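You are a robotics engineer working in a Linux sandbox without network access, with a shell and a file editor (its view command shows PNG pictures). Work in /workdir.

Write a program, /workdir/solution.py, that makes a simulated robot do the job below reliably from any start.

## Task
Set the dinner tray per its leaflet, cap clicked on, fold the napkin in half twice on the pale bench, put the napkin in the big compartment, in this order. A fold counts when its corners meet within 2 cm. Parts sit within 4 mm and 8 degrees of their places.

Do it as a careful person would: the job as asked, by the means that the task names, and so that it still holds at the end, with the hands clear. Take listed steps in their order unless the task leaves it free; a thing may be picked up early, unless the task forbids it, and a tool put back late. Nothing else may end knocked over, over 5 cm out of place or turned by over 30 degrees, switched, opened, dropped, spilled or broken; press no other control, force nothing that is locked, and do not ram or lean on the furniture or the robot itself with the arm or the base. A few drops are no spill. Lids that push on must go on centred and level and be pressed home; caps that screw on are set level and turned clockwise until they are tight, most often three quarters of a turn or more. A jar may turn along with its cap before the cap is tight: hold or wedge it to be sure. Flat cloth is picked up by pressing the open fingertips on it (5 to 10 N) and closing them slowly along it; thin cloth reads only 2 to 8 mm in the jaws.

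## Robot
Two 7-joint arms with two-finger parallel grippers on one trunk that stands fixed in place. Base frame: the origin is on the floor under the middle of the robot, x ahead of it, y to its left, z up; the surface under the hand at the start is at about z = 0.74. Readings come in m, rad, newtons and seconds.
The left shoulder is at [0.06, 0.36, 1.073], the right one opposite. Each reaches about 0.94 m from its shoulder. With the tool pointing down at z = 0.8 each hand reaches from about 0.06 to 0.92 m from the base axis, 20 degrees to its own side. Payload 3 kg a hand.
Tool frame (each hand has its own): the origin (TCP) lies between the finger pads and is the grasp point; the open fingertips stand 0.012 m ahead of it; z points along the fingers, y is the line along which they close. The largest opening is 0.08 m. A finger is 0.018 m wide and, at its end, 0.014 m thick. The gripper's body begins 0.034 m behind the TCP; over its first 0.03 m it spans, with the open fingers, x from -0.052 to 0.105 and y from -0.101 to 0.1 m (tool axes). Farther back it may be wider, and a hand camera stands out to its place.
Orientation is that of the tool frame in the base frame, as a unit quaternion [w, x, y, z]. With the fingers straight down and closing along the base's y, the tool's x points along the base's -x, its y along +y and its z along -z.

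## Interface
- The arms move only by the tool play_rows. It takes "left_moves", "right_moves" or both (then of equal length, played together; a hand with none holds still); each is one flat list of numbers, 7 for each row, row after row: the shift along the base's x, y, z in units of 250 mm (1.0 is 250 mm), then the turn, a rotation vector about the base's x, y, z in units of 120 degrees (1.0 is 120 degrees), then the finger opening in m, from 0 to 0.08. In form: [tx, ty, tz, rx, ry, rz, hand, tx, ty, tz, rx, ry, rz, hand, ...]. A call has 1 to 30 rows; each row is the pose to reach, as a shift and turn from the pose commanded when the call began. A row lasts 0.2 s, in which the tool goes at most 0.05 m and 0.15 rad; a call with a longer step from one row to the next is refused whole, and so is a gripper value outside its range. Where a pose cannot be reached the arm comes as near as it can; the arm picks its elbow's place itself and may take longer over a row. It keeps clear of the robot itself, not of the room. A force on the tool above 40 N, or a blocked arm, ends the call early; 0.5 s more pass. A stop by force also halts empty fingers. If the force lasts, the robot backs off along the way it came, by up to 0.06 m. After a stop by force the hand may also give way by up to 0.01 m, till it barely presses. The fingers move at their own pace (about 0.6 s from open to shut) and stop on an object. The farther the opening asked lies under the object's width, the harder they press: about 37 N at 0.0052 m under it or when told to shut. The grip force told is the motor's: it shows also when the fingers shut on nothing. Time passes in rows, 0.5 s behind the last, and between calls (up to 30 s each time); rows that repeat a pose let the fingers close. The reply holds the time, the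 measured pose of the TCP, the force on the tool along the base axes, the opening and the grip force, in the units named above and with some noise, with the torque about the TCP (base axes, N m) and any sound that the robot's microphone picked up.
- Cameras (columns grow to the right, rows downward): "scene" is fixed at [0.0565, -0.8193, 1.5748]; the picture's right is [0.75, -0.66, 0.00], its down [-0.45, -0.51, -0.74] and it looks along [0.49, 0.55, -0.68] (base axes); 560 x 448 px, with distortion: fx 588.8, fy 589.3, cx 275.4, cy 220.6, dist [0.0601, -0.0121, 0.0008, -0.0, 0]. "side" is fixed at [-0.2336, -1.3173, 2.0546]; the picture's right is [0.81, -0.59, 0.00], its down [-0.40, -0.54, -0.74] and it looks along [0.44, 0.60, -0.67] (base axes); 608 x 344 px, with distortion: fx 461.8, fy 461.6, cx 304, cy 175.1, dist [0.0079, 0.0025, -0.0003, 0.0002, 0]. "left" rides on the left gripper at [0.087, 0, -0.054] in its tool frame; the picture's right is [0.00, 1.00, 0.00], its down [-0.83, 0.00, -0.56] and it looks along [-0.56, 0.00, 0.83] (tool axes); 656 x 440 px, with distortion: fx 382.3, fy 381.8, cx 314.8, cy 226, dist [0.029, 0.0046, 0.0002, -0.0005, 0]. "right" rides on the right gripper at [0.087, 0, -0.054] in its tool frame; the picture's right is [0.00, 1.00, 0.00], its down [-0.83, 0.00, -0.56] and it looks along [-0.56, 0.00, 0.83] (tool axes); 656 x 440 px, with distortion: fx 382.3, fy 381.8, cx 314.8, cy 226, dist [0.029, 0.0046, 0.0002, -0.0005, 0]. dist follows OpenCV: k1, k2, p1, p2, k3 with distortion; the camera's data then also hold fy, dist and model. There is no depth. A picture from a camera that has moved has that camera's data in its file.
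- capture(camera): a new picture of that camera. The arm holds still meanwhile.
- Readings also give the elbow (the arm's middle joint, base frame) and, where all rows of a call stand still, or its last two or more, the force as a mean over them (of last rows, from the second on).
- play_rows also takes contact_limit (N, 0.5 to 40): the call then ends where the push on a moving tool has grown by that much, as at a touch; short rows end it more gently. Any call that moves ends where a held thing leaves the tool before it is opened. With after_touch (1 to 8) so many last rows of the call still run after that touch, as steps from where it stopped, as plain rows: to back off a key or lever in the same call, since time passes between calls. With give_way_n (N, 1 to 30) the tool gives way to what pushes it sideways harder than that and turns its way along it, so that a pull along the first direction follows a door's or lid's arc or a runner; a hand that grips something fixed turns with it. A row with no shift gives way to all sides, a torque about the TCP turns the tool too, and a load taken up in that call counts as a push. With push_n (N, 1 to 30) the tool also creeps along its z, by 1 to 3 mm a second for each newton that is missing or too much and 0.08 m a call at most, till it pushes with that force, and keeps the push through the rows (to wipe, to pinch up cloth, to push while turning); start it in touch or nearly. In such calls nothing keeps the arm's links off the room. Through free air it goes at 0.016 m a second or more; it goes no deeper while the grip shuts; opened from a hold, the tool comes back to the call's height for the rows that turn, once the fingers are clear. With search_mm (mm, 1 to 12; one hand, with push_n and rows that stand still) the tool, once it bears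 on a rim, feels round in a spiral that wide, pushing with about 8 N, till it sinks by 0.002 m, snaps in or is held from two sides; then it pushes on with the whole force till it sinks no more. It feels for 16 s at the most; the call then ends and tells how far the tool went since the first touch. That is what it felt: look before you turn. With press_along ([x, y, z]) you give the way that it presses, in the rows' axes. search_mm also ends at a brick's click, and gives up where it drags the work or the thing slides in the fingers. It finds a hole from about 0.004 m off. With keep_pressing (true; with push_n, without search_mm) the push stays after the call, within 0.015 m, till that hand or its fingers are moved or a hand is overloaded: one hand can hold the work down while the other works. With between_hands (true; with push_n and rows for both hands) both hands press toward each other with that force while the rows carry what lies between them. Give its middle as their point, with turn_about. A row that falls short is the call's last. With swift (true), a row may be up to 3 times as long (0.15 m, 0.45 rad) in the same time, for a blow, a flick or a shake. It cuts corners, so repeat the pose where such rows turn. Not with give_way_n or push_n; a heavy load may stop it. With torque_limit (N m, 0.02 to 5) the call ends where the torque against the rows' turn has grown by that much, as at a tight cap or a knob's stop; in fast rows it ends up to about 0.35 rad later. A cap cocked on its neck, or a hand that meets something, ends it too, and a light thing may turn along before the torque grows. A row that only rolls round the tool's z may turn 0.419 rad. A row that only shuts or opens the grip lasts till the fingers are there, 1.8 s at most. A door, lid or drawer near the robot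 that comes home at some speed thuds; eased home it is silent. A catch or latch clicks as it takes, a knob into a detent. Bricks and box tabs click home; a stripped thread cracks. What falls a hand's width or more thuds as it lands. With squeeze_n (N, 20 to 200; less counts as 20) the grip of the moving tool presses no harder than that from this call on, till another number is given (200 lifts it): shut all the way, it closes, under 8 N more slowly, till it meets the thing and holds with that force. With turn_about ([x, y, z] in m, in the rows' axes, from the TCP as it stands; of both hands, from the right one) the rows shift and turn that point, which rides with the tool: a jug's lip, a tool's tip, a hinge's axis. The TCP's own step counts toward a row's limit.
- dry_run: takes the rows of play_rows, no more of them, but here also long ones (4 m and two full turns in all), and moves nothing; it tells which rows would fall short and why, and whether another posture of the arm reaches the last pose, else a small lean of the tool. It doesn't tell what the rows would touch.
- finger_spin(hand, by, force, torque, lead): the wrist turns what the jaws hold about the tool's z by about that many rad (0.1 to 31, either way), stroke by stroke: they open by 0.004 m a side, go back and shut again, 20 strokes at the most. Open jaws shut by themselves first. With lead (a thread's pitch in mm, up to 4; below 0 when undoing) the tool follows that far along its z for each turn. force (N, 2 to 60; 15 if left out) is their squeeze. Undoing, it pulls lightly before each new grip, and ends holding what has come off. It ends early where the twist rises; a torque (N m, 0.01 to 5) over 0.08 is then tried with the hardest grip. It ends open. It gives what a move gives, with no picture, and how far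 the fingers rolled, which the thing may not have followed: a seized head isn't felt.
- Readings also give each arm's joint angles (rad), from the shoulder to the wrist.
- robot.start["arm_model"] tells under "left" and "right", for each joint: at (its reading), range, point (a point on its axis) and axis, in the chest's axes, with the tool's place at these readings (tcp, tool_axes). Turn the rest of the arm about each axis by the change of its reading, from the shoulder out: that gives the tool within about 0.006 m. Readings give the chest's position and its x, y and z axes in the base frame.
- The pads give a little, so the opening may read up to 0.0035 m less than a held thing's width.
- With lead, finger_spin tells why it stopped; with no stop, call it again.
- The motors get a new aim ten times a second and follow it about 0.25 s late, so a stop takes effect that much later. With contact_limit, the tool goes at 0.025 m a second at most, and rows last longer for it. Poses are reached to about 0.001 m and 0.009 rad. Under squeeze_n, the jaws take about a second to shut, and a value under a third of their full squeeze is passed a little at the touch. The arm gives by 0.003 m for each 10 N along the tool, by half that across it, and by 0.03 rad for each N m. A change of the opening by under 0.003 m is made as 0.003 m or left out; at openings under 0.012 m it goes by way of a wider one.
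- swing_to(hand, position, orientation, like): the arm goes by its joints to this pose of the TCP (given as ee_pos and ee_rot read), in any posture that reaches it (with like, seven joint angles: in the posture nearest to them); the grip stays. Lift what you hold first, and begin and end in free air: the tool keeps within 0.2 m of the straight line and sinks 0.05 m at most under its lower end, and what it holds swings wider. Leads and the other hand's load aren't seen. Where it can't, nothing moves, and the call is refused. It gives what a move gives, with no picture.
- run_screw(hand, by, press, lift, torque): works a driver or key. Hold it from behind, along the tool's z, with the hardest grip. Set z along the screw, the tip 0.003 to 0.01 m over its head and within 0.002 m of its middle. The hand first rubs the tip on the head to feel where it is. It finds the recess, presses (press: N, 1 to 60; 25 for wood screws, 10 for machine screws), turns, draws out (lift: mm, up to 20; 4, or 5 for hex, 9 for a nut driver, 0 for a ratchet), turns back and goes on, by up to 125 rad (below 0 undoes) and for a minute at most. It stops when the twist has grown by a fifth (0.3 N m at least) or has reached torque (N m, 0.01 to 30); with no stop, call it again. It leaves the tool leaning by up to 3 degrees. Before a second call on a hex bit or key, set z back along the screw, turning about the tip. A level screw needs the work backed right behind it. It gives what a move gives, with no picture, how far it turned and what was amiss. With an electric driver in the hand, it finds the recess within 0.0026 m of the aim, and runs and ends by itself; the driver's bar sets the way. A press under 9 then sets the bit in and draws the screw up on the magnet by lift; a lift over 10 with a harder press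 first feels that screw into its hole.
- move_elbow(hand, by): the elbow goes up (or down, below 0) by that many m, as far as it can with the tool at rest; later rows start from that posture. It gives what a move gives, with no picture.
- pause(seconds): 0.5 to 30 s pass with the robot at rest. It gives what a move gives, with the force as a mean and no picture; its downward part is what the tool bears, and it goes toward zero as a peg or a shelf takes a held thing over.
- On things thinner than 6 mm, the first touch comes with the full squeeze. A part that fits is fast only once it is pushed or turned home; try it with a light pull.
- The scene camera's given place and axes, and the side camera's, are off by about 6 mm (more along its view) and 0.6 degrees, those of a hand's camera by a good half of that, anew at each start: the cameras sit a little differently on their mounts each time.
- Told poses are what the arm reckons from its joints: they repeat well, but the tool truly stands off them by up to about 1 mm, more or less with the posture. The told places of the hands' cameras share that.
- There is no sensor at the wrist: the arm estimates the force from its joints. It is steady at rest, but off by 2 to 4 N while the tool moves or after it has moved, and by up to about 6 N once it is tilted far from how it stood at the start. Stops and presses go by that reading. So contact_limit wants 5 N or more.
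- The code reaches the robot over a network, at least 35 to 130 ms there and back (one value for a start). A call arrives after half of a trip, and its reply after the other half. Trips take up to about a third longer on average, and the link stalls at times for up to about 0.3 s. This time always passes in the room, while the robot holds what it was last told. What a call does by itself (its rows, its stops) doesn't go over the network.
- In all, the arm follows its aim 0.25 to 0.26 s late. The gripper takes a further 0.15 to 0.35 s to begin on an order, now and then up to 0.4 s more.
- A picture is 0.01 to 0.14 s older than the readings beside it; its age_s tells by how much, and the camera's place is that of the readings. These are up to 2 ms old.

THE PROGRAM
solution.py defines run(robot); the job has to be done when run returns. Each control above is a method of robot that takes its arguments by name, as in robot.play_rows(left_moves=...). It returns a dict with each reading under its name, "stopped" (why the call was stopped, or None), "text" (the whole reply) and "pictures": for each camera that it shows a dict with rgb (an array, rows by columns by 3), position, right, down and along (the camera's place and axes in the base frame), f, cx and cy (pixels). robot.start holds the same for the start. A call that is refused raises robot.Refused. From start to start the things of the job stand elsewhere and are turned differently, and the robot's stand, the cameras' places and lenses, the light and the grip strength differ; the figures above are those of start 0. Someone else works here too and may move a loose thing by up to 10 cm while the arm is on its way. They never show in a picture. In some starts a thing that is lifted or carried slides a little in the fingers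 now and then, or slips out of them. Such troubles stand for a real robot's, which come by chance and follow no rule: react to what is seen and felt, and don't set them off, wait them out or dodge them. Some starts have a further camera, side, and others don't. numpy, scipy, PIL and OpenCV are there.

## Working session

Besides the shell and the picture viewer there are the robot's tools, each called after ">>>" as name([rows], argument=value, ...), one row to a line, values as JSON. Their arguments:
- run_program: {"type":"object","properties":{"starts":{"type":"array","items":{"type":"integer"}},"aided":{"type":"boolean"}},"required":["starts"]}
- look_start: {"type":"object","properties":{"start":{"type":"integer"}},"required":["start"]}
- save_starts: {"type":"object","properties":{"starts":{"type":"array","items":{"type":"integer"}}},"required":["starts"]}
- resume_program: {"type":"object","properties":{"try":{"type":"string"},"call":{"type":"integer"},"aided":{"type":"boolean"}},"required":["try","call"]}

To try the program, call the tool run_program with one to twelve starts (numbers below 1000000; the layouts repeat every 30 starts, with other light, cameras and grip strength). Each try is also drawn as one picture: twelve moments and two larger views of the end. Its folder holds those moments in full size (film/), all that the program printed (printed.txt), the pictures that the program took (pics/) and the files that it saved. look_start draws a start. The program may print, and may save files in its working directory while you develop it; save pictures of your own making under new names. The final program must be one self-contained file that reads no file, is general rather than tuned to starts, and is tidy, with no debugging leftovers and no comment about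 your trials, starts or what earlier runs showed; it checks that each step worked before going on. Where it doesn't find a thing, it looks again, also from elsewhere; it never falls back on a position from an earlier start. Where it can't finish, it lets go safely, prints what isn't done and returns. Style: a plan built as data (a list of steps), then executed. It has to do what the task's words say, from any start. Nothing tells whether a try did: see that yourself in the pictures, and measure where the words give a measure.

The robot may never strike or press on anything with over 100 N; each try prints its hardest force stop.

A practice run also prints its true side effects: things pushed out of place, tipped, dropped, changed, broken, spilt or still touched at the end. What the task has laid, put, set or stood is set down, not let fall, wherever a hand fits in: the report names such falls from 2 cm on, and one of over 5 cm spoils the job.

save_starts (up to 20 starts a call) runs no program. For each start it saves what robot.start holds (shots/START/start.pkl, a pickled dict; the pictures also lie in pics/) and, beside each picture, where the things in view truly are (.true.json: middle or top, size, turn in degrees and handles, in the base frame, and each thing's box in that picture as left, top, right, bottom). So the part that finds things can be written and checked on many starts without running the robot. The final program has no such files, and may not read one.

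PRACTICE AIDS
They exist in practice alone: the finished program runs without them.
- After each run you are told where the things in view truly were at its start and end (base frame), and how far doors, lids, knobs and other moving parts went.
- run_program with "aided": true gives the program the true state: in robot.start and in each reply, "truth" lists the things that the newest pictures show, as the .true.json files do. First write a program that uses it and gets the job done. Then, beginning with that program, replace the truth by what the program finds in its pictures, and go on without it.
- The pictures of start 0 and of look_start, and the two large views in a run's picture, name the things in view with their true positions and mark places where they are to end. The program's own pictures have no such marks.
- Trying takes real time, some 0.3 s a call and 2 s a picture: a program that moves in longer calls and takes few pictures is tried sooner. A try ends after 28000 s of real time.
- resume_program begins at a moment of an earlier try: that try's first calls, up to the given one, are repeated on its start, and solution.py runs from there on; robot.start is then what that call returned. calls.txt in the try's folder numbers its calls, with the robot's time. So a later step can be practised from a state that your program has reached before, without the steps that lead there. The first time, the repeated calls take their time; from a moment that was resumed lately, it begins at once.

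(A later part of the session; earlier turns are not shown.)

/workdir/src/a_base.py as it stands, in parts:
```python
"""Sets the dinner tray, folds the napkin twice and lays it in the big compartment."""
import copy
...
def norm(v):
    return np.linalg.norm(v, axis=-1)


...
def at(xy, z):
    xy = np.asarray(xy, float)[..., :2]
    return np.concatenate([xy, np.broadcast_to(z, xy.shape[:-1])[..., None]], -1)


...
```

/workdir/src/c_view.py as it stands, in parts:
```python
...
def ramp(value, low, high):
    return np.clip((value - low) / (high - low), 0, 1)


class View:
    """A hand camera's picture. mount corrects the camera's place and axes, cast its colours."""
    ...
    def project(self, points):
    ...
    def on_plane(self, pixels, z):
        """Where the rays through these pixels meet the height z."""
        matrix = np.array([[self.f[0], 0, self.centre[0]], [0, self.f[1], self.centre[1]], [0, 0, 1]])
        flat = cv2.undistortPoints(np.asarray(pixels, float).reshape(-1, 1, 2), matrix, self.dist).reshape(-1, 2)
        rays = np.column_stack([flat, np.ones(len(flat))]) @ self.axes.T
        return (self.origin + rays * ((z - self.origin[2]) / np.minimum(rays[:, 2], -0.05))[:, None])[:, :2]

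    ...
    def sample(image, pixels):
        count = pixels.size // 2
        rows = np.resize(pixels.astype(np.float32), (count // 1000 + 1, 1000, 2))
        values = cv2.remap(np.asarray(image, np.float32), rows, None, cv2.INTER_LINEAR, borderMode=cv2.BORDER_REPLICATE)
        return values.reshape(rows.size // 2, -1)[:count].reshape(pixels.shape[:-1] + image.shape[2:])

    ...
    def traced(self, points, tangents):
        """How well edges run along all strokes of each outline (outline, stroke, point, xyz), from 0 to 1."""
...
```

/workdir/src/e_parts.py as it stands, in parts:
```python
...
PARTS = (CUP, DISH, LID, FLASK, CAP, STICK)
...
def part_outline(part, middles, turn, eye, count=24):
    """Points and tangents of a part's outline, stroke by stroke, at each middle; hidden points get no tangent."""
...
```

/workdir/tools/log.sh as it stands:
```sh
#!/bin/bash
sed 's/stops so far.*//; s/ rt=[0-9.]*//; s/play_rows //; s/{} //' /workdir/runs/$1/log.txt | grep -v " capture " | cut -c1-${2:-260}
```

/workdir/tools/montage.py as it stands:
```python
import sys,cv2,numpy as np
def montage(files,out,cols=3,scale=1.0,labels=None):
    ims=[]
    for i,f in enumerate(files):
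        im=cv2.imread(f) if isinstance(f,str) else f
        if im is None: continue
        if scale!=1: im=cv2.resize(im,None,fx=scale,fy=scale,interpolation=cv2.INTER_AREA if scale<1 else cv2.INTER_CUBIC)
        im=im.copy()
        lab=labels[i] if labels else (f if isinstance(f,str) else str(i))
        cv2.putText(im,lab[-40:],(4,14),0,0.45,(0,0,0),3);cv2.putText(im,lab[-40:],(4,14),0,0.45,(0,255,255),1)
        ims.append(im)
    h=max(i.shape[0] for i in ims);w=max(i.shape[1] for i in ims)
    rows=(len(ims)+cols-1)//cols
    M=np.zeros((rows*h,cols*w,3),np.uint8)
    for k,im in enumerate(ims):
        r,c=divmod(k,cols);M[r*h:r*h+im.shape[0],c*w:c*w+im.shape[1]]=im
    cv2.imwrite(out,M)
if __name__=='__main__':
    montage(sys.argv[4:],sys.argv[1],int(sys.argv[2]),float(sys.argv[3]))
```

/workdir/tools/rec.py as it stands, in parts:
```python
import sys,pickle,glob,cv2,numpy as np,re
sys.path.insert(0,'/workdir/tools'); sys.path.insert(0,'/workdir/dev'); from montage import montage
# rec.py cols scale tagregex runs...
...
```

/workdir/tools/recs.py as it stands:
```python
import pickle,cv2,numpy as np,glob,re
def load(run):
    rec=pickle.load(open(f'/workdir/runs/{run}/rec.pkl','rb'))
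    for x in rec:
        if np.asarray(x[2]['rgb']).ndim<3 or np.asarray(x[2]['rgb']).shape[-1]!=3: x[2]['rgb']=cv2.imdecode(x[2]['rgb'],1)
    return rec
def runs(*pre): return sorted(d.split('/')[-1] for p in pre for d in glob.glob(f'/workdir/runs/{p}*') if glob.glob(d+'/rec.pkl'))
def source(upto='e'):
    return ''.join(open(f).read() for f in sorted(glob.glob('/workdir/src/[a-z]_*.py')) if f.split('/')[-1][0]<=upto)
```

View /workdir/view/out.png

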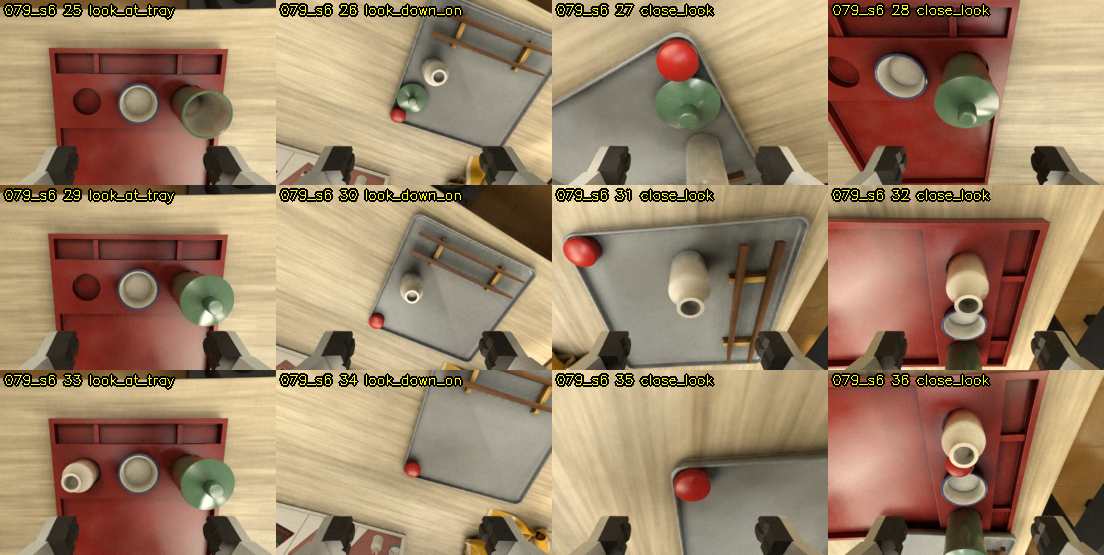

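```bash
cd /workdir; for s in 20 63 6; do echo == $s; grep "^STEP.*fill\|^[a-z].*:\|^Not" runs/079_start$s/log.txt | cut -c1-130 | uniq -c | head -24; done; tools/log.sh 079_start63 170 | grep -v "T found\|T   \|swing" | awk '/STEP lay the first/{f=1} f' | head -70
```

```text
== 20
      1 STEP stand the tea cup in its well fill_seat
      1 STEP stand the dipping dish in its well fill_seat
      1 STEP put the lid on the cup fill_seat
      1 STEP stand the vinegar flask in its well fill_seat
      1 STEP click the cap on the flask fill_seat
      3 STEP lay the first chopstick in the slot fill_seat
      1 lay the first chopstick in the slot: the fingers missed the chopstick
      1 STEP lay the first chopstick in the slot fill_seat
      1 lay the first chopstick in the slot: the fingers missed the chopstick
      1 STEP lay the first chopstick in the slot fill_seat
      1 lay the first chopstick in the slot: the fingers missed the chopstick
      1 STEP lay the second chopstick in the slot fill_seat
      1 lay the second chopstick in the slot: the chopstick is nowhere to be seen
      1 STEP lay the second chopstick in the slot fill_seat
      1 lay the second chopstick in the slot: the chopstick is nowhere to be seen
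      1 STEP lay the second chopstick in the slot fill_seat
      1 lay the second chopstick in the slot: the fingers missed the chopstick
      1 STEP lay the second chopstick in the slot fill_seat
      1 lay the second chopstick in the slot: the chopstick does not show from close by
      1 STEP lay the second chopstick in the slot fill_seat
      1 lay the second chopstick in the slot: the chopstick is nowhere to be seen
      1 STEP lay the first chopstick in the slot fill_seat
      1 lay the first chopstick in the slot: the fingers missed the chopstick
      1 STEP lay the second chopstick in the slot fill_seat
== 63
      1 STEP stand the tea cup in its well fill_seat
      1 STEP stand the dipping dish in its well fill_seat
      1 STEP put the lid on the cup fill_seat
      1 STEP stand the vinegar flask in its well fill_seat
      2 STEP click the cap on the flask fill_seat
      1 STEP lay the first chopstick in the slot fill_seat
      1 lay the first chopstick in the slot: stopped in row 10 (right hand): the held thing left the tool; the commanded pose is now the m
      3 STEP lay the first chopstick in the slot fill_seat
      1 STEP lay the second chopstick in the slot fill_seat
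      1 lay the second chopstick in the slot: the chopstick is nowhere to be seen
      1 STEP lay the second chopstick in the slot fill_seat
      1 lay the second chopstick in the slot: the chopstick is nowhere to be seen
      1 STEP lay the second chopstick in the slot fill_seat
      1 lay the second chopstick in the slot: the chopstick is nowhere to be seen
      1 STEP lay the second chopstick in the slot fill_seat
      1 lay the second chopstick in the slot: the chopstick is nowhere to be seen
      1 STEP lay the second chopstick in the slot fill_seat
      1 lay the second chopstick in the slot: the chopstick is nowhere to be seen
      1 STEP lay the second chopstick in the slot fill_seat
      1 lay the second chopstick in the slot: the right arm fell short
      1 Not done: lay the second chopstick in the slot
== 6
      2 STEP stand the tea cup in its well fill_seat
      1 STEP stand the dipping dish in its well fill_seat
      1 STEP put the lid on the cup fill_seat
      1 STEP stand the vinegar flask in its well fill_seat
      1 STEP click the cap on the flask fill_seat
      1 click the cap on the flask: the flask cap has slipped
      1 STEP click the cap on the flask fill_seat
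      1 click the cap on the flask: the flask cap does not show from close by
      1 STEP click the cap on the flask fill_seat
      1 click the cap on the flask: the flask cap does not show from close by
      1 STEP click the cap on the flask fill_seat
      1 click the cap on the flask: the flask cap does not show from close by
      1 STEP click the cap on the flask fill_seat
      1 click the cap on the flask: the flask cap does not show from close by
      1 STEP click the cap on the flask fill_seat
      1 click the cap on the flask: the flask cap does not show from close by
      1 Not done: click the cap on the flask; lay the first chopstick in the slot; lay the second chopstick in the slot
STEP lay the first chopstick in the slot fill_seat
  #130 t=325.0 | r[16] [0.3494, 0.0937, 0.9653] F[-0.8, 0.4, -1.5] o=0.0798 g=0.1
LOOK 34 look_down_on right
  #132 t=329.2 | r[7] [0.4123, 0.1103, 0.8703] F[-0.5, -2.5, -0.3] o=0.0798 g=0.1
LOOK 35 close_look right
T measure chopstick err [ 1.4 -2.4  0.5] tilt 90.1 0 yaw 90 None
  #134 t=333.2 | r[16] [0.3804, 0.1103, 0.814] F[0.0, -0.7, 0.2] o=0.0221 g=0.0
  #135 {'contact_limit': 6} t=335.7 | r[9] [0.3807, 0.1103, 0.77] F[0.6, 1.2, -0.1] o=0.0221 g=0.1
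  #136 {'squeeze_n': 40} t=337.1 | r[2] [0.3807, 0.1102, 0.7696] F[0.5, 0.8, 0.1] o=0.0059 g=19.8
  #137 t=338.3 | r[2] [0.3804, 0.1101, 0.7793] F[-0.1, -0.1, -2.1] o=0.0059 g=20.3
  #138 t=340.8 | r[16] [0.3807, -0.0848, 0.78] F[-0.9, 0.7, -2.3] o=0.0 g=15.8 || stopped in row 10 (right hand): the held thing left the tool; the commanded pose is now 
lay the first chopstick in the slot: stopped in row 10 (right hand): the held thing left the tool; the commanded pose is now the measured one
  #139 t=341.8 | r[2] [0.3806, -0.0851, 0.82] F[0.7, -2.0, -1.8] o=0.0 g=15.0
  #140 t=342.7 | r[2] [0.3878, -0.079, 0.8894] F[-0.6, -0.5, -2.5] o=0.0 g=15.5
STEP lay the first chopstick in the slot check_seat
  #141 t=343.7 | r[2] [0.3885, -0.0779, 0.9516] F[-0.6, -0.6, -0.5] o=0.0 g=15.6
  #143 t=349.6 | r[15] [0.4119, -0.5272, 0.8694] F[0.5, -1.2, 0.6] o=0.0801 g=0.0
LOOK 36 close_look right
T measure none chopstick
  #145 t=351.2 | r[4] [0.4352, -0.5268, 0.9054] F[-0.9, -0.8, 1.1] o=0.0801 g=0.1
LOOK 37 look_at_tray right
T offsets {'tea cup': [1.2, 1.3], 'dipping dish': [-0.3, 0.1], 'tea cup lid': [0.2, -0.7], 'vinegar flask': [-0.2, 1.9], 'flask cap': [0.7, -0.2]} [ 0.5226 -0.527  -0.117
STEP lay the first chopstick in the slot fill_seat
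  #147 t=355.6 | r[16] [0.3161, 0.094, 0.9648] F[0.8, -0.8, 0.7] o=0.0801 g=0.0
LOOK 38 look_down_on right
  #149 t=359.6 | r[8] [0.411, -0.0409, 0.8706] F[-0.7, -0.1, -1.3] o=0.0801 g=0.0
LOOK 39 close_look right
T measure chopstick err [0.6 1.6 1.7] tilt 89.9 5 yaw 89 None
  #151 t=363.7 | r[16] [0.3802, -0.0337, 0.8094] F[-1.9, -0.2, -0.9] o=0.0221 g=0.0
  #152 {'contact_limit': 6} t=366.1 | r[9] [0.3803, -0.0343, 0.7651] F[-1.6, -0.2, 1.2] o=0.0221 g=0.1
  #153 {'squeeze_n': 40} t=367.5 | r[2] [0.3806, -0.0348, 0.765] F[-0.7, 0.2, 0.9] o=0.0059 g=20.2
  #154 t=368.6 | r[2] [0.3803, -0.035, 0.7791] F[0.0, 0.8, 0.0] o=0.0059 g=20.0
  #155 t=374.2 | r[25] [0.3796, -0.5264, 0.8505] F[-0.6, 0.3, -1.2] o=0.0059 g=19.9
  #156 t=375.6 | r[4] [0.38, -0.5265, 0.7908] F[-0.9, 0.0, 0.2] o=0.0059 g=19.8
  #157 {'contact_limit': 6} t=377.3 | r[5] [0.3798, -0.5265, 0.7735] F[-0.7, -0.4, -1.1] o=0.0059 g=20.1 || stopped in row 5 (right hand): touch
  #158 t=378.8 | r[1] [0.3798, -0.5265, 0.7735] F[-1.1, -0.8, -0.8] o=0.0129 g=0.0
  #159 t=380.1 | r[3] [0.3791, -0.5265, 0.8339] F[1.0, 0.1, -1.2] o=0.0129 g=0.1
STEP lay the first chopstick in the slot check_seat
  #160 t=383.9 | r[16] [0.4118, -0.527, 0.8698] F[1.8, -0.8, 1.5] o=0.0801 g=0.1
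LOOK 40 close_look right
T measure chopstick err [ 1.3 -7.6 -0. ] tilt 89.4 0 yaw 90 None
  #162 t=385.6 | r[4] [0.4352, -0.5267, 0.9047] F[-0.7, 0.2, 0.1] o=0.0801 g=0.1
LOOK 41 look_at_tray right
T offsets {'tea cup': [1.2, 1.3], 'dipping dish': [-0.3, 0.1], 'tea cup lid': [0.2, -0.7], 'vinegar flask': [-0.2, 1.9], 'flask cap': [0.7, -0.2]} [ 0.5228 -0.5275 -0.158
STEP lay the first chopstick in the slot fill_seat
  #164 t=390.0 | r[16] [0.3177, 0.0935, 0.9657] F[0.1, -1.2, -1.0] o=0.0801 g=0.1
LOOK 42 look_down_on right
  #166 t=392.6 | r[1] [0.3177, 0.0936, 0.9655] F[0.8, -1.3, -0.7] o=0.0801 g=0.1
  #168 t=396.6 | r[7] [0.3787, 0.1101, 0.8699] F[0.8, -1.1, 0.5] o=0.0801 g=0.1
LOOK 43 close_look right
T measure chopstick err [ 1.4 -2.   0.5] tilt 90.3 0 yaw 90 None
  #170 t=400.8 | r[16] [0.3458, 0.111, 0.8145] F[-0.4, -0.2, 1.3] o=0.0218 g=0.1
  #171 {'contact_limit': 6} t=403.1 | r[9] [0.3468, 0.1118, 0.7694] F[-0.5, 0.2, 0.1] o=0.0218 g=0.1
  #172 {'squeeze_n': 40} t=404.5 | r[2] [0.3468, 0.1117, 0.7695] F[-0.5, 0.0, 0.2] o=0.0059 g=19.5
  #173 t=405.6 | r[2] [0.3468, 0.1111, 0.779] F[-0.7, -0.4, 0.4] o=0.0059 g=20.2
  #174 t=409.4 | r[16] [0.363, -0.2076, 0.7638] F[-1.4, 1.9, 0.1] o=0.0059 g=20.5
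  #175 t=413.2 | r[16] [0.3797, -0.5268, 0.8378] F[0.9, 0.3, -0.1] o=0.0059 g=20.3
  #176 t=414.4 | r[3] [0.3799, -0.5274, 0.7899] F[1.1, -0.9, -0.9] o=0.0059 g=20.2
  #177 {'contact_limit': 6} t=416.0 | r[4] [0.3796, -0.5261, 0.7741] F[-1.2, 1.2, 2.6] o=0.0059 g=19.5 || stopped in row 4 (right hand): touch
  #178 t=417.4 | r[1] [0.3796, -0.5261, 0.774] F[-0.8, 1.1, 1.1] o=0.0129 g=0.2
  #179 t=418.5 | r[3] [0.3792, -0.5261, 0.8335] F[0.9, 0.2, -2.1] o=0.0129 g=0.0
STEP lay the first chopstick in the slot check_seat
  #180 t=422.3 | r[16] [0.412, -0.5277, 0.871] F[1.7, 1.1, 0.7] o=0.0798 g=0.0
LOOK 44 close_look right
T measure chopstick err [1.7 6.6 0. ] tilt 90.0 0 yaw 89 None
  #182 t=423.9 | r[4] [0.4352, -0.5267, 0.9044] F[-1.3, 0.8, -1.1] o=0.0798 g=0.0
LOOK 45 look_at_tray right
T offsets {'tea cup': [1.2, 1.3], 'dipping dish': [-0.3, 0.1], 'tea cup lid': [0.2, -0.7], 'vinegar flask': [-0.2, 1.9], 'flask cap': [0.7, -0.2]} [ 0.5225 -0.5275 -0.146
STEP lay the first chopstick in the slot fill_seat
  #184 t=426.8 | r[5] [0.3635, -0.5368, 0.965] F[1.4, -0.5, -0.7] o=0.0798 g=0.1
```

```bash
cd /workdir; tools/log.sh 079_start20 150 | grep -v "T found\|T   \|swing\|T offs" | awk '/STEP lay the first/{f=1} f' | head -62; for s in 62 72 77 94 98 109 115; do grep "T measure chop" runs/079_start$s/log.txt | cut -c21-44 | tr '\n' ' '; echo; done
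```

```text
STEP lay the first chopstick in the slot fill_seat
  #116 t=286.7 | r[16] [0.3829, 0.12, 0.9651] F[-0.7, 0.4, 0.5] o=0.0799 g=0.1
LOOK 31 look_down_on right
  #118 t=289.2 | r[1] [0.3829, 0.1195, 0.9652] F[-0.4, 0.5, 0.9] o=0.0799 g=0.0
  #120 t=293.7 | r[7] [0.4805, 0.1405, 0.8693] F[-0.3, 0.3, 1.6] o=0.0799 g=0.0
LOOK 32 close_look right
T measure chopstick err [ 2.7 -0.4  0.6] tilt 89.3 0 yaw 94 None
  #122 t=297.8 | r[16] [0.4484, 0.1394, 0.8143] F[0.3, -0.1, 0.0] o=0.0218 g=0.0
  #123 {'contact_limit': 6} t=300.2 | r[9] [0.4475, 0.1387, 0.7703] F[1.1, 0.4, 0.0] o=0.0218 g=0.1
  #124 {'squeeze_n': 40} t=301.5 | r[2] [0.4474, 0.1386, 0.7698] F[1.1, 0.0, 0.2] o=0.0056 g=37.8
  #125 t=302.7 | r[2] [0.4473, 0.1384, 0.787] F[1.1, 0.3, -0.4] o=0.0056 g=37.9
  #126 t=306.5 | r[16] [0.4307, -0.1608, 0.7638] F[0.5, 0.7, -0.1] o=0.0056 g=37.7
  #127 t=310.4 | r[16] [0.4321, -0.4758, 0.8499] F[0.9, 0.7, -1.1] o=0.0056 g=37.8
  #128 t=311.8 | r[4] [0.432, -0.4749, 0.7906] F[0.1, 0.1, -0.3] o=0.0056 g=37.5
  #129 {'contact_limit': 6} t=313.3 | r[5] [0.4319, -0.4763, 0.7701] F[0.9, -0.4, 0.4] o=0.0056 g=38.2
  #130 t=314.5 | r[1] [0.432, -0.4763, 0.7699] F[1.1, 0.0, 0.1] o=0.0125 g=0.0
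  #131 t=315.7 | r[3] [0.4315, -0.4763, 0.8302] F[1.0, -0.5, -0.1] o=0.0125 g=0.1
STEP lay the first chopstick in the slot check_seat
  #132 t=319.4 | r[16] [0.4644, -0.475, 0.8699] F[-0.6, -0.4, 0.6] o=0.0795 g=0.1
LOOK 33 close_look right
T measure none chopstick
  #134 t=321.1 | r[4] [0.4863, -0.4756, 0.9048] F[-1.1, 0.7, -0.2] o=0.0795 g=0.1
LOOK 34 look_at_tray right
STEP lay the first chopstick in the slot fill_seat
  #136 t=325.4 | r[16] [0.3836, 0.1199, 0.9652] F[0.3, -0.3, 0.1] o=0.0795 g=0.1
LOOK 35 look_down_on right
  #138 t=329.1 | r[7] [0.4466, 0.1388, 0.8702] F[-1.4, -0.5, 0.5] o=0.0795 g=0.0
LOOK 36 close_look right
T measure chopstick err [ 2.9 -0.5  0.4] tilt 89.7 0 yaw 94 None
  #140 t=333.2 | r[16] [0.4138, 0.1366, 0.8148] F[-0.6, -0.5, 0.9] o=0.0215 g=0.0
  #141 {'contact_limit': 6} t=335.8 | r[10] [0.4136, 0.1366, 0.7685] F[0.4, 0.1, 0.9] o=0.0215 g=0.0
  #142 {'squeeze_n': 40} t=337.1 | r[2] [0.4137, 0.1366, 0.7684] F[0.5, 0.1, 1.0] o=0.0059 g=38.8
  #143 t=338.4 | r[2] [0.4141, 0.1365, 0.7801] F[1.1, 0.6, -0.5] o=0.0059 g=37.9
  #144 t=342.1 | r[16] [0.4239, -0.179, 0.7684] F[0.8, 0.2, -0.9] o=0.0059 g=38.1
  #145 t=345.7 | r[15] [0.4327, -0.475, 0.8504] F[0.5, 0.0, 1.3] o=0.0059 g=38.6
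  #146 t=347.1 | r[4] [0.4331, -0.4751, 0.7902] F[0.8, 0.3, -0.6] o=0.0059 g=37.8
  #147 {'contact_limit': 6} t=348.8 | r[5] [0.4334, -0.4751, 0.7737] F[1.0, 0.4, 1.9] o=0.0059 g=38.0 || stopped in row 5 (right hand): touch
  #148 t=350.0 | r[1] [0.4331, -0.475, 0.7736] F[1.0, 0.0, 1.3] o=0.0129 g=0.1
  #149 t=351.2 | r[3] [0.4327, -0.4755, 0.8336] F[-0.2, 0.6, -0.7] o=0.0129 g=0.1
STEP lay the first chopstick in the slot check_seat
  #150 t=354.9 | r[16] [0.4655, -0.4751, 0.8696] F[-0.6, 0.9, 1.9] o=0.0799 g=0.0
LOOK 37 close_look right
T measure none chopstick
  #152 t=356.6 | r[4] [0.4891, -0.4744, 0.9054] F[0.2, 0.6, 1.5] o=0.0799 g=0.2
LOOK 38 look_at_tray right
STEP lay the first chopstick in the slot fill_seat
  #154 t=358.9 | r[6] [0.3982, -0.4756, 0.9646] F[0.8, 0.1, 0.3] o=0.0799 g=0.0
LOOK 39 look_down_on right
  #156 t=363.1 | r[6] [0.4721, -0.477, 0.8708] F[0.6, 0.0, 0.9] o=0.0799 g=0.0
LOOK 40 close_look right
T measure chopstick err [2.7 3.9 0.1] tilt 89.7 0 yaw 90 None
  #158 t=367.3 | r[16] [0.4377, -0.4704, 0.8122] F[0.6, -0.3, 0.6] o=0.0218 g=0.1
  #159 {'contact_limit': 6} t=369.0 | r[6] [0.4379, -0.4719, 0.7849] F[0.9, 0.0, -0.7] o=0.0218 g=0.0
  #160 {'squeeze_n': 40} t=370.4 | r[2] [0.4378, -0.4719, 0.7849] F[0.8, 0.0, -0.7] o=0.0 g=29.1
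  #161 t=371.6 | r[1] [0.4378, -0.4719, 0.7849] F[0.8, 0.1, -0.7] o=0.0221 g=0.0
  #162 {'contact_limit': 6} t=372.3 | r[1] [0.437, -0.4713, 0.785] F[0.8, 0.2, 0.7] o=0.0221 g=0.0
  #163 {'squeeze_n': 40} t=373.7 | r[2] [0.437, -0.4713, 0.785] F[0.8, 0.2, 0.7] o=0.0 g=29.7
  #164 t=374.9 | r[1] [0.437, -0.4713, 0.785] F[0.8, 0.2, 0.7] o=0.0221 g=0.0
  #165 {'contact_limit': 6} t=375.6 | r[1] [0.438, -0.4707, 0.785] F[0.2, 0.6, 0.2] o=0.0221 g=0.1
  #166 {'squeeze_n': 40} t=377.0 | r[2] [0.438, -0.4707, 0.785] F[0.3, 0.6, 0.2] o=0.0 g=29.8
  #167 t=378.2 | r[1] [0.438, -0.4707, 0.785] F[0.3, 0.8, 0.2] o=0.0221 g=0.1
lay the first chopstick in the slot: the fingers missed the chopstick
err [0.7 1.6 0.4] tilt 9 err [1.5 5.4 0. ] tilt 8 err [0.9 1.  0.4] tilt 9 err [ 1.2  5.  -0. ] til 
err [ 0.9 -2.2  0.4] til err [1.5 2.6 0. ] tilt 8 err [ 0.7 -1.6  0.4] til err [0.9 2.  0. ] tilt 8 
err [-0.6  1.1  0.5] til err [ 1.  -0.3 -0. ] til err [-0.6  0.5  0.5] til err [ 0.9 -0.1 -0. ] til 
err [-0.3  1.4  0.5] til err [0.8 0.7 0.1] tilt 8 err [-0.6  0.8  0.5] til err [ 1.2  6.1 -0. ] til 
err [ 1.7 -0.3  0.5] til err [ 1.  -3.2 -0. ] til err [ 1.4 -0.4  0.5] til err [3.2 5.1 0. ] tilt 8 
err [-0.5 -1.   0.5] til err [-0.3 -5.4 -0. ] til err [-0.   1.9  0.5] til err [0.2 4.  0. ] tilt 8 
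err [1.5 0.3 0.4] tilt 8 err [ 2.  -3.8 -0. ] til err [1.6 0.  0.5] tilt 8 err [-0.4 -2.9  0. ] til 
```

```bash
cd /workdir; python3 - <<'E'
import sys; sys.path.insert(0,'tools')
from recs import *
ims=[]
for r,i in (('079_start63',40),('079_start63',44),('079_start72',-2),('079_start94',-2),('079_start109',-2)):
    im=load(r)[i][2]['rgb'][150:290,90:550,::-1].astype(float); ims.append(np.clip((im/255)**.7*290,0,255).astype(np.uint8))
cv2.imwrite('view/out.png',cv2.resize(np.vstack(ims),None,fx=1.6,fy=1.6,interpolation=cv2.INTER_CUBIC))
E
```

```text
(no output)
```

View /workdir/view/out.png

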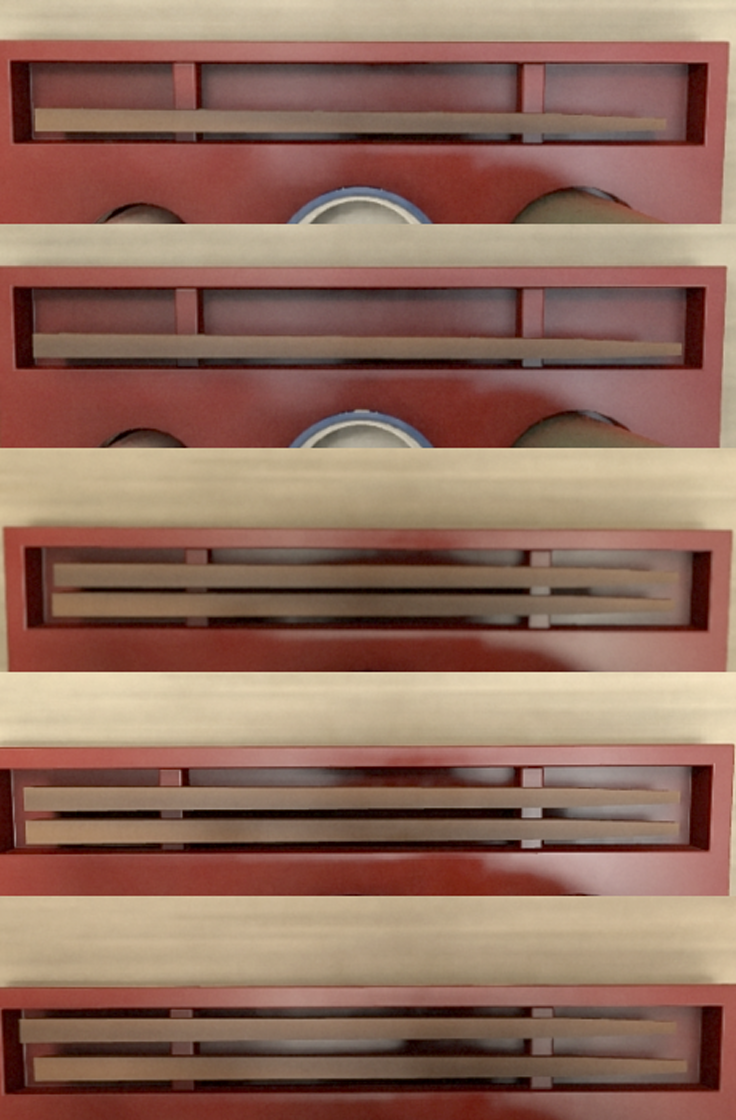

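```bash
cd /workdir; cat > /tmp/st.py <<'E'
import sys,time,pickle; sys.path.insert(0,'/workdir/tools')
from recs import *
exec(source('z'))
S=[]
for r in runs('079'):
    rec=load(r); n=0
    for i,x in enumerate(rec):
        ts=[t for t in x[3] or [] if 'walnut' in t['name']]
        if x[0]=='close_look' and ts and .865<x[4]['right_ee_pos'][2]<.875 and abs(x[4]['right_ee_rot'][0])>.2 and n<7:
            S.append((r,i,x[2],x[4],ts,[t for t in x[3] if t['name']=='big compartment'])); n+=1
pickle.dump(S,open('/tmp/sticks.pkl','wb')); print(len(S))
ims=[]
for r,i,pic,st,ts,_ in S:
    v=View(pic,st['mount'],st['cast'],st['right_opening']); c=v.on_plane(v.centre,.757)[0]
    t=min(ts,key=lambda t:norm(np.array(t['centre'][:2])-c))
    if t['centre'][1]>-.3 and len(ims)%5: continue
    g=np.stack(np.meshgrid(t['centre'][0]+np.arange(-.018,.018,.0005),t['centre'][1]+np.arange(-.13,.13,.0005),indexing='ij'),-1)
    px=v.project(at(g,t['centre'][2]+.003))
    a=v.sample(v.rgb,px)[...,::-1]; b=np.dstack([v.sample(ramp(-v.blue,-.05,.45),px)*255]*3)
    im=np.hstack([np.clip((a/255)**.7*290,0,255),b]).astype(np.uint8).copy()
    for u in (50,470,570,990): im[:8,u]=(0,255,0)
    cv2.putText(im,f'{r[9:]} {i}',(200,12),0,.4,(0,255,255)); ims.append(im)
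cv2.imwrite('view/out.png',np.vstack(ims[::2][:13]))
E
python3 /tmp/st.py
```

```text
42
```

View /workdir/view/out.png

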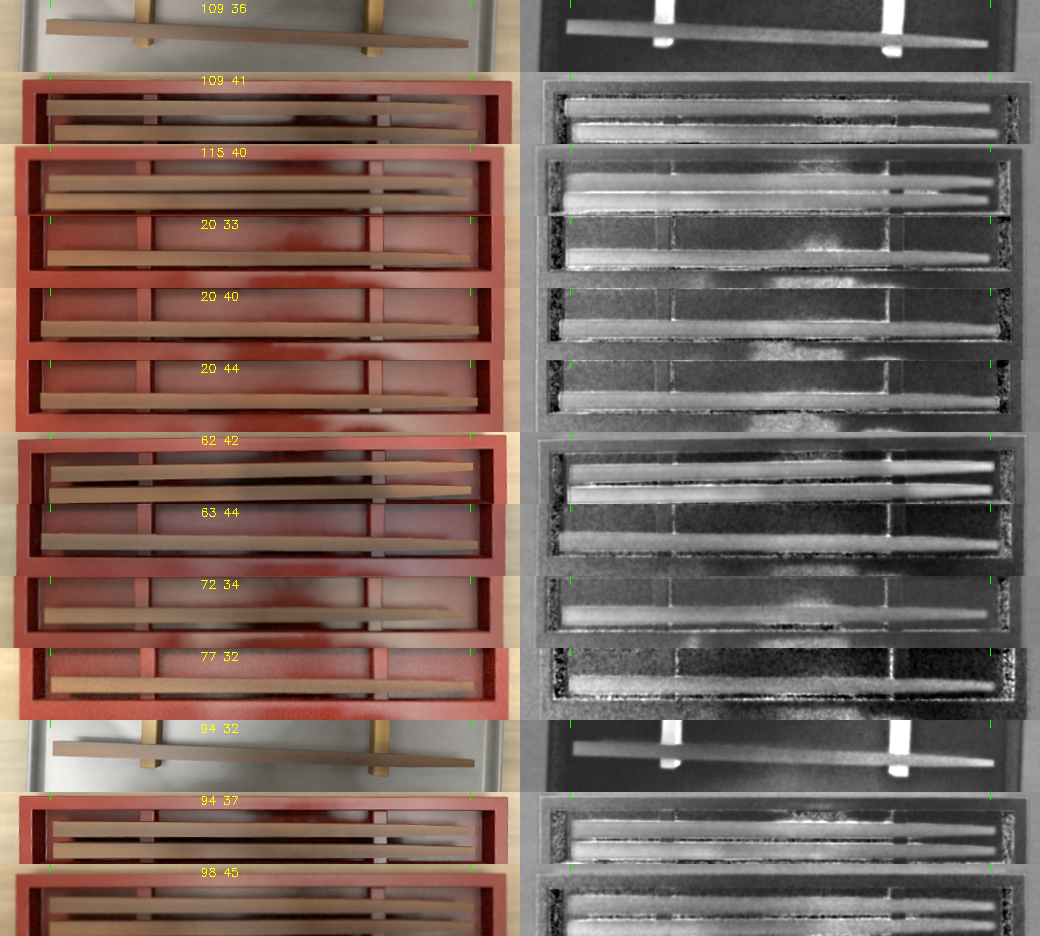

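```bash
cd /workdir; f() { tools/log.sh $1 150 | grep -v "T found\|swing\|LOOK" | awk "/$2/{f=1} f" | head -$3 | tail -$4; echo; }; f 079_start98 "STEP stand the vinegar" 44 32; f 079_start63 "STEP click" 36 24; f 079_start6 "STEP stand the tea" 32 26
```

```text
  #88 t=215.0 | r[2] [0.448, 0.0308, 0.7976] F[-0.5, -0.1, -1.4] o=0.038 g=33.0
  #89 t=219.7 | r[21] [0.53, -0.3016, 0.7932] F[0.5, 1.3, -2.3] o=0.038 g=33.3
  #90 t=224.3 | r[20] [0.4305, -0.5999, 0.8095] F[1.1, 1.7, -1.6] o=0.038 g=32.8
  #91 t=225.1 | r[1] [0.4304, -0.5998, 0.8033] F[-0.3, 2.6, -0.7] o=0.038 g=33.1
  #92 {'contact_limit': 6} t=226.2 | r[5] [0.4304, -0.5987, 0.798] F[-0.8, 3.0, -0.6] o=0.038 g=32.8 || stopped in row 3 (right hand): touch
  #93 t=227.4 | r[1] [0.43, -0.5998, 0.7982] F[-0.8, 3.6, 0.1] o=0.0518 g=0.1
  #94 t=228.6 | r[3] [0.4298, -0.5996, 0.8579] F[0.2, 1.2, 0.2] o=0.0518 g=0.1
STEP stand the vinegar flask in its well check_seat
  #95 t=229.9 | r[4] [0.4307, -0.5997, 0.8553] F[-1.3, 1.0, -2.1] o=0.0799 g=0.0
T   close 0 [(0, 0.59), (0, 0.41)]
T   close 8 [(10, 0.67), (7, 0.67), (5, 0.63)]
T   close 20 [(18, 0.49), (19, 0.46), (23, 0.44)]
T measure vinegar flask err [2.6 7.4 2.4] tilt 10.1 0 yaw -95 None
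  #97 t=236.2 | r[15] [0.4354, -0.5246, 0.905] F[-2.0, 0.6, -0.4] o=0.0799 g=0.0
T offsets {'tea cup': [0.8, -0.5], 'dipping dish': [0.1, -0.0], 'tea cup lid': [-0.5, 0.3]} [ 0.5233 -0.5239  0.139 ]
STEP stand the vinegar flask in its well fill_seat
  #99 t=238.4 | r[6] [0.3958, -0.5995, 0.9658] F[-0.9, -0.3, -0.3] o=0.0799 g=0.0
  #101 t=249.2 | r[14] [0.4356, -0.5995, 0.8548] F[-0.7, 0.4, 1.1] o=0.0799 g=0.2
T   close 0 [(1, 0.55), (1, 0.46)]
T   close 8 [(9, 0.66), (7, 0.66), (5, 0.62)]
T   close 20 [(19, 0.45), (19, 0.42), (23, 0.42)]
T measure vinegar flask err [1.3 0.9 0.2] tilt 0.6 0 yaw 87 None
STEP stand the vinegar flask in its well check_seat
  #103 t=253.3 | r[4] [0.4303, -0.5986, 0.8559] F[-0.6, 1.3, -0.1] o=0.0799 g=0.1
T   close 0 [(1, 0.63), (0, 0.42)]
T   close 8 [(7, 0.69), (6, 0.6), (7, 0.6)]
T   close 20 [(19, 0.5), (20, 0.45), (19, 0.44)]
T measure vinegar flask err [ 0.9  2.5 -0.1] tilt 1.1 0 yaw -44 None
  #105 t=259.1 | r[15] [0.4353, -0.5243, 0.904] F[-0.2, 0.0, -1.2] o=0.0799 g=0.0
T offsets {'tea cup': [0.8, -0.5], 'dipping dish': [0.1, -0.0], 'tea cup lid': [-0.5, 0.3], 'vinegar flask': [0.4, 1.9]} [ 0.5233 -0.5242  0.1509]
STEP click the cap on the flask fill_seat
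  #107 t=262.9 | r[14] [0.4944, 0.0411, 0.9655] F[-1.7, -0.5, -0.2] o=0.0799 g=0.1

  #107 t=260.6 | r[20] [0.5295, -0.3213, 0.7805] F[-1.0, 0.2, -1.3] o=0.0291 g=20.3
  #108 t=265.0 | r[19] [0.4288, -0.6002, 0.8396] F[-0.3, -0.3, -2.0] o=0.0288 g=20.0
  #109 {'contact_limit': 6} t=266.4 | r[5] [0.4295, -0.6005, 0.8303] F[0.0, -0.4, -0.1] o=0.0288 g=20.9 || stopped in row 4 (right hand): touch
  #110 {'push_n': 25} t=268.5 | r[8] [0.4298, -0.6024, 0.8189] F[-2.5, 0.5, 20.9] o=0.0291 g=20.5
  #111 {'push_n': 30, 'search_mm': 4} t=285.3 | r[8] [0.4303, -0.6018, 0.818] F[-2.2, -0.3, 6.7] o=0.0291 g=20.0 || the right tool went since the firs
  #112 t=287.8 | r[1] [0.4304, -0.6017, 0.8202] F[-2.4, -0.7, -2.0] o=0.0431 g=0.0
  #113 t=288.9 | r[3] [0.4281, -0.6005, 0.8742] F[-1.2, 0.7, -1.6] o=0.0431 g=0.0
STEP click the cap on the flask check_seat
  #114 t=290.9 | r[4] [0.4296, -0.6005, 0.8665] F[-0.1, 0.8, 0.4] o=0.0801 g=0.0
T   close 0 [(0, 0.99)]
T   close 8 [(3, 0.99), (2, 0.94), (6, 0.76)]
T   close 20 [(26, 0.99), (23, 0.87), (21, 0.76)]
T measure flask cap err [-0.6 -2.2 -0.9] tilt 0.3 0 yaw -99 None
  #116 t=296.4 | r[15] [0.4353, -0.5274, 0.9054] F[2.0, -2.9, 1.1] o=0.0801 g=0.1
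T offsets {'tea cup': [1.2, 1.3], 'dipping dish': [-0.3, 0.1], 'tea cup lid': [0.2, -0.7], 'vinegar flask': [-0.2, 1.9]} [ 0.5221 -0.5275 -0.1366]
STEP click the cap on the flask fill_seat
  #118 t=298.7 | r[6] [0.394, -0.6011, 0.9657] F[1.0, 0.1, -2.6] o=0.0801 g=0.0
  #120 t=304.8 | r[14] [0.4303, -0.601, 0.8658] F[0.6, -0.8, 0.7] o=0.0801 g=0.0
T   close 0 [(0, 0.98), (0, 0.66)]
T   close 8 [(3, 0.98), (7, 0.95), (6, 0.93)]
T   close 20 [(18, 0.86), (18, 0.78), (20, 0.73)]
T measure flask cap err [-0.6 -1.6 -0.9] tilt 0.2 0 yaw -125 None
  #122 t=308.8 | r[4] [0.4294, -0.6002, 0.8675] F[-0.6, 0.5, 1.2] o=0.0 g=12.9
  #123 {'contact_limit': 6} t=310.8 | r[6] [0.4291, -0.6009, 0.84] F[0.5, 0.6, 1.6] o=0.0 g=12.5 || stopped in row 6 (right hand): touch

T measure tea cup err [-1.5  0.6 -0. ] tilt 0.5 0 yaw 65 None
  #26 t=72.4 | r[2] [0.4406, 0.1811, 0.8371] F[-0.6, 0.9, -0.2] o=0.08 g=0.0
  #27 {'contact_limit': 6} t=74.6 | r[8] [0.4402, 0.1805, 0.7988] F[0.7, 1.3, 0.5] o=0.08 g=0.1
  #28 {'squeeze_n': 40} t=76.0 | r[2] [0.4404, 0.1804, 0.799] F[0.9, 1.1, 0.6] o=0.0546 g=29.3
  #29 t=77.6 | r[3] [0.4402, 0.1802, 0.8251] F[0.9, 0.8, -1.2] o=0.055 g=30.4
  #30 t=82.4 | r[21] [0.5282, -0.1517, 0.8054] F[1.1, -0.5, -1.3] o=0.0534 g=25.7
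  #31 t=87.0 | r[20] [0.4281, -0.4505, 0.8221] F[0.5, -0.2, -1.2] o=0.0534 g=25.7
  #32 t=87.8 | r[1] [0.428, -0.4506, 0.8154] F[-0.4, 0.7, -0.7] o=0.0534 g=25.4
  #33 {'contact_limit': 6} t=89.7 | r[5] [0.4286, -0.4507, 0.7967] F[-0.3, 1.1, 0.9] o=0.0534 g=25.8 || stopped in row 5 (right hand): touch
  #34 t=90.9 | r[1] [0.4286, -0.4507, 0.7967] F[-0.3, 1.1, 1.6] o=0.0675 g=0.1
  #35 t=92.8 | r[3] [0.4288, -0.4496, 0.8567] F[0.6, -0.4, 1.1] o=0.0675 g=0.1
STEP stand the tea cup in its well check_seat
  #36 t=94.2 | r[4] [0.4282, -0.4516, 0.8574] F[0.0, 0.9, 0.5] o=0.0796 g=0.0
T   close 0 []
T   close 8 [(8, 0.24), (8, 0.21), (8, 0.2)]
T   close 20 [(19, 0.39), (20, 0.36), (19, 0.33)]
T measure none tea cup
  #38 t=100.8 | r[15] [0.4328, -0.5266, 0.9049] F[1.0, 0.1, 1.7] o=0.0796 g=0.1
T offsets [ 0.5214 -0.5269 -0.243 ]
STEP stand the tea cup in its well fill_seat
  #40 t=103.0 | r[6] [0.3938, -0.4507, 0.9654] F[1.6, 1.5, -1.1] o=0.0796 g=0.1
T   lying [(array([  0.43 ,  -0.416,   0.785,  90.   , 270.   ]), 0.66)]
  #42 t=116.9 | r[7] [0.4767, -0.4165, 0.8962] F[1.3, 0.4, 0.5] o=0.0796 g=0.0
T   lying [(array([  0.428,  -0.42 ,   0.785,  90.   , 270.   ]), 0.73)]
T measure tea cup err [-0.  -3.8  2. ] tilt 90.0 88 yaw 270 None
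  #44 t=122.2 | r[16] [0.4284, -0.4273, 0.8337] F[0.3, 1.1, 0.8] o=0.0757 g=0.1
```

```bash
cd /workdir; python3 - <<'E'
import sys; sys.path.insert(0,'tools'); sys.path.insert(0,'dev')
from recs import *
from montage import montage
ims=[];labs=[]
for r in ('071_start10','071_start20'):
    for i,x in enumerate(load(r)):
        if x[0].startswith('preplace') and 'stick' not in x[0] and len(ims)<10:
            ims.append(x[2]['rgb'][140:,130:500,::-1].copy()); labs.append(f'{r[9:]} {i} '+x[0][9:])
montage(ims,'view/out.png',5,.55,labs)
E
```

```text
(no output)
```

View /workdir/view/out.png

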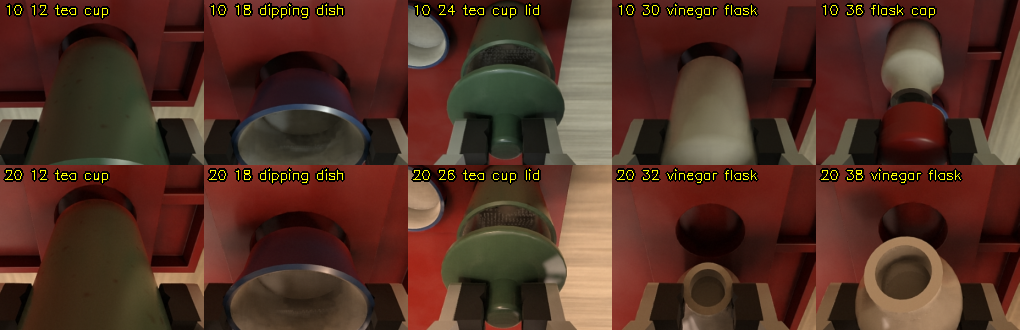

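```bash
cd /workdir; cat > /tmp/held.py <<'E'
import sys,time,pickle; sys.path.insert(0,'/workdir/tools')
from recs import *
exec(source('z'))
M=pickle.load(open('dev/mounts.pkl','rb'))
res={}
for r in runs('071'):
    for i,x in enumerate(load(r)):
        if not x[0].startswith('preplace') or 'stick' in x[0]: continue
        part=[p for p in PARTS if p.name==x[0][9:]][0]; st=x[4]
        v=View(x[2],M[r],st['cast'],st['right_opening']); w,a,b,c=st['right_ee_rot']; R=Rotation.from_quat([a,b,c,w]); P=np.array(st['right_ee_pos'])
        t=[t for t in x[3] if t['name']==part.name]
        if not t or st['right_opening']<.005: continue
        t=t[0]; sc=[]
        for piv in (0,-14,14,-28,28):
            turn=(R*Rotation.from_euler('y',180+piv,degrees=True)).as_matrix()
            offs=np.stack(np.meshgrid(np.arange(-.003,.0031,.001),np.arange(-.001,.0011,.001),np.arange(-.022,.003,.001)),-1).reshape(-1,3)
            mids=P+(offs+(0,0,part.height/2-part.grip))@turn.T
            s=v.traced(*part_outline(part,mids,turn,v.origin)); sc.append((s.max(),offs[s.argmax()]))
        slide=t['centre'][2]-(P[2]+part.height/2-part.grip)
        res.setdefault(part.name,[]).append(f"{r[9:]:>3} tilt {t['tilt']:2} dz {slide*1000:3.0f}: {sc[0][0]:.2f} {(sc[0][1]*1000).round().astype(int)} | "+' '.join(f'{s:.2f}' for s,_ in sc[1:]))
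for k,v in res.items():
    print(k); v=v[:12]
    for a in range(0,len(v),2): print('  ','    '.join(v[a:a+2]))
E
python3 /tmp/held.py
```

```text
tea cup
    10 tilt  0 dz   0: 0.48 [  2   0 -20] | 0.34 0.29 0.18 0.29     12 tilt  0 dz   0: 0.56 [ 1 -1  1] | 0.48 0.31 0.21 0.28
    20 tilt  0 dz   1: 0.40 [  3  -1 -18] | 0.42 0.20 0.19 0.20     23 tilt  0 dz   1: 0.53 [2 1 1] | 0.42 0.28 0.19 0.31
    41 tilt  0 dz  -0: 0.55 [ 1 -1  1] | 0.31 0.27 0.18 0.32     47 tilt  0 dz   0: 0.52 [ 3 -1  2] | 0.44 0.26 0.20 0.32
    56 tilt  1 dz   1: 0.57 [1 0 2] | 0.41 0.28 0.17 0.33      6 tilt  0 dz  -0: 0.58 [  1   1 -19] | 0.42 0.41 0.20 0.37
    63 tilt  1 dz   1: 0.57 [-3  0  2] | 0.39 0.49 0.20 0.36      9 tilt  0 dz   1: 0.52 [3 0 1] | 0.45 0.25 0.22 0.33
dipping dish
    10 tilt  0 dz  -0: 0.57 [ 3  0 -4] | 0.45 0.43 0.41 0.39     12 tilt  0 dz   1: 0.62 [ 2 -1 -2] | 0.45 0.48 0.45 0.35
    20 tilt  0 dz  -0: 0.55 [ 2 -1 -4] | 0.46 0.44 0.31 0.30     23 tilt  2 dz   2: 0.55 [3 1 1] | 0.50 0.39 0.51 0.38
    41 tilt  0 dz   1: 0.78 [ 2 -1  0] | 0.49 0.46 0.49 0.32     47 tilt  0 dz  -0: 0.73 [ 3 -1  0] | 0.49 0.43 0.50 0.35
    56 tilt  4 dz  -2: 0.78 [ 0  1 -3] | 0.58 0.55 0.46 0.36      6 tilt  0 dz -29: 0.66 [ -3  -1 -22] | 0.61 0.51 0.19 0.46
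     6 tilt  0 dz  -1: 0.65 [ 1  0 -3] | 0.47 0.44 0.30 0.42     63 tilt  0 dz   0: 0.91 [-1  0 -2] | 0.60 0.52 0.50 0.41
     9 tilt  0 dz  -0: 0.77 [ 2  0 -1] | 0.52 0.47 0.39 0.31
tea cup lid
    10 tilt  0 dz   0: 0.72 [ 0 -1  1] | 0.62 0.51 0.52 0.40     12 tilt  0 dz  -1: 0.84 [-1 -1  1] | 0.79 0.64 0.58 0.52
    20 tilt  0 dz   1: 0.77 [ 2 -1  1] | 0.66 0.58 0.55 0.40     23 tilt  0 dz   1: 0.79 [0 1 2] | 0.69 0.63 0.58 0.50
    41 tilt  0 dz  -0: 0.82 [0 1 1] | 0.66 0.63 0.50 0.48     47 tilt  1 dz  -0: 0.84 [1 1 1] | 0.78 0.62 0.56 0.45
    56 tilt  0 dz  -1: 0.81 [ 0  0 -1] | 0.67 0.64 0.50 0.41      6 tilt  0 dz  -0: 0.70 [-2 -1  1] | 0.58 0.57 0.47 0.37
    63 tilt  1 dz   1: 0.88 [ 1 -1  2] | 0.76 0.64 0.60 0.47      9 tilt  0 dz   1: 0.77 [2 1 1] | 0.73 0.66 0.49 0.39
vinegar flask
    10 tilt  0 dz   0: 0.44 [  1  -1 -18] | 0.44 0.34 0.24 0.20     12 tilt  0 dz   1: 0.43 [  2   0 -18] | 0.43 0.37 0.28 0.22
    20 tilt 69 dz -18: 0.29 [ -3  -1 -22] | 0.15 0.21 0.17 0.17     20 tilt 72 dz   3: 0.31 [  2  -1 -20] | 0.26 0.28 0.30 0.20
    20 tilt 95 dz  -7: 0.37 [  0   0 -13] | 0.35 0.33 0.26 0.24     23 tilt  1 dz   1: 0.43 [  3   0 -18] | 0.49 0.34 0.34 0.22
    41 tilt  1 dz   1: 0.36 [-2  0 -6] | 0.34 0.28 0.25 0.23     47 tilt  0 dz  -0: 0.37 [  3  -1 -12] | 0.37 0.24 0.25 0.20
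    56 tilt  0 dz  -0: 0.38 [ 1  1 -1] | 0.38 0.31 0.23 0.20      6 tilt  0 dz  -1: 0.43 [ 2  1 -3] | 0.38 0.30 0.22 0.24
     9 tilt  0 dz   1: 0.37 [  2   0 -16] | 0.40 0.24 0.25 0.20
flask cap
    10 tilt  1 dz   1: 0.65 [  3   0 -12] | 0.70 0.60 0.60 0.67     12 tilt  0 dz   1: 0.57 [ 3  0 -3] | 0.64 0.61 0.68 0.57
    20 tilt  1 dz   0: 0.64 [  0  -1 -15] | 0.56 0.52 0.46 0.38     23 tilt  1 dz   2: 0.52 [3 1 0] | 0.62 0.60 0.69 0.63
    41 tilt  0 dz   0: 0.68 [ 2 -1 -2] | 0.64 0.52 0.60 0.55     47 tilt  0 dz   1: 0.57 [ 1 -1  2] | 0.58 0.49 0.58 0.64
    56 tilt  0 dz   0: 0.59 [-1  1  2] | 0.57 0.52 0.62 0.50      6 tilt  1 dz   1: 0.56 [-1  1  1] | 0.54 0.62 0.54 0.47
    63 tilt  0 dz  -0: 0.79 [ 1 -1 -2] | 0.73 0.68 0.64 0.64      9 tilt  0 dz   1: 0.77 [0 1 2] | 0.64 0.63 0.67 0.50
```

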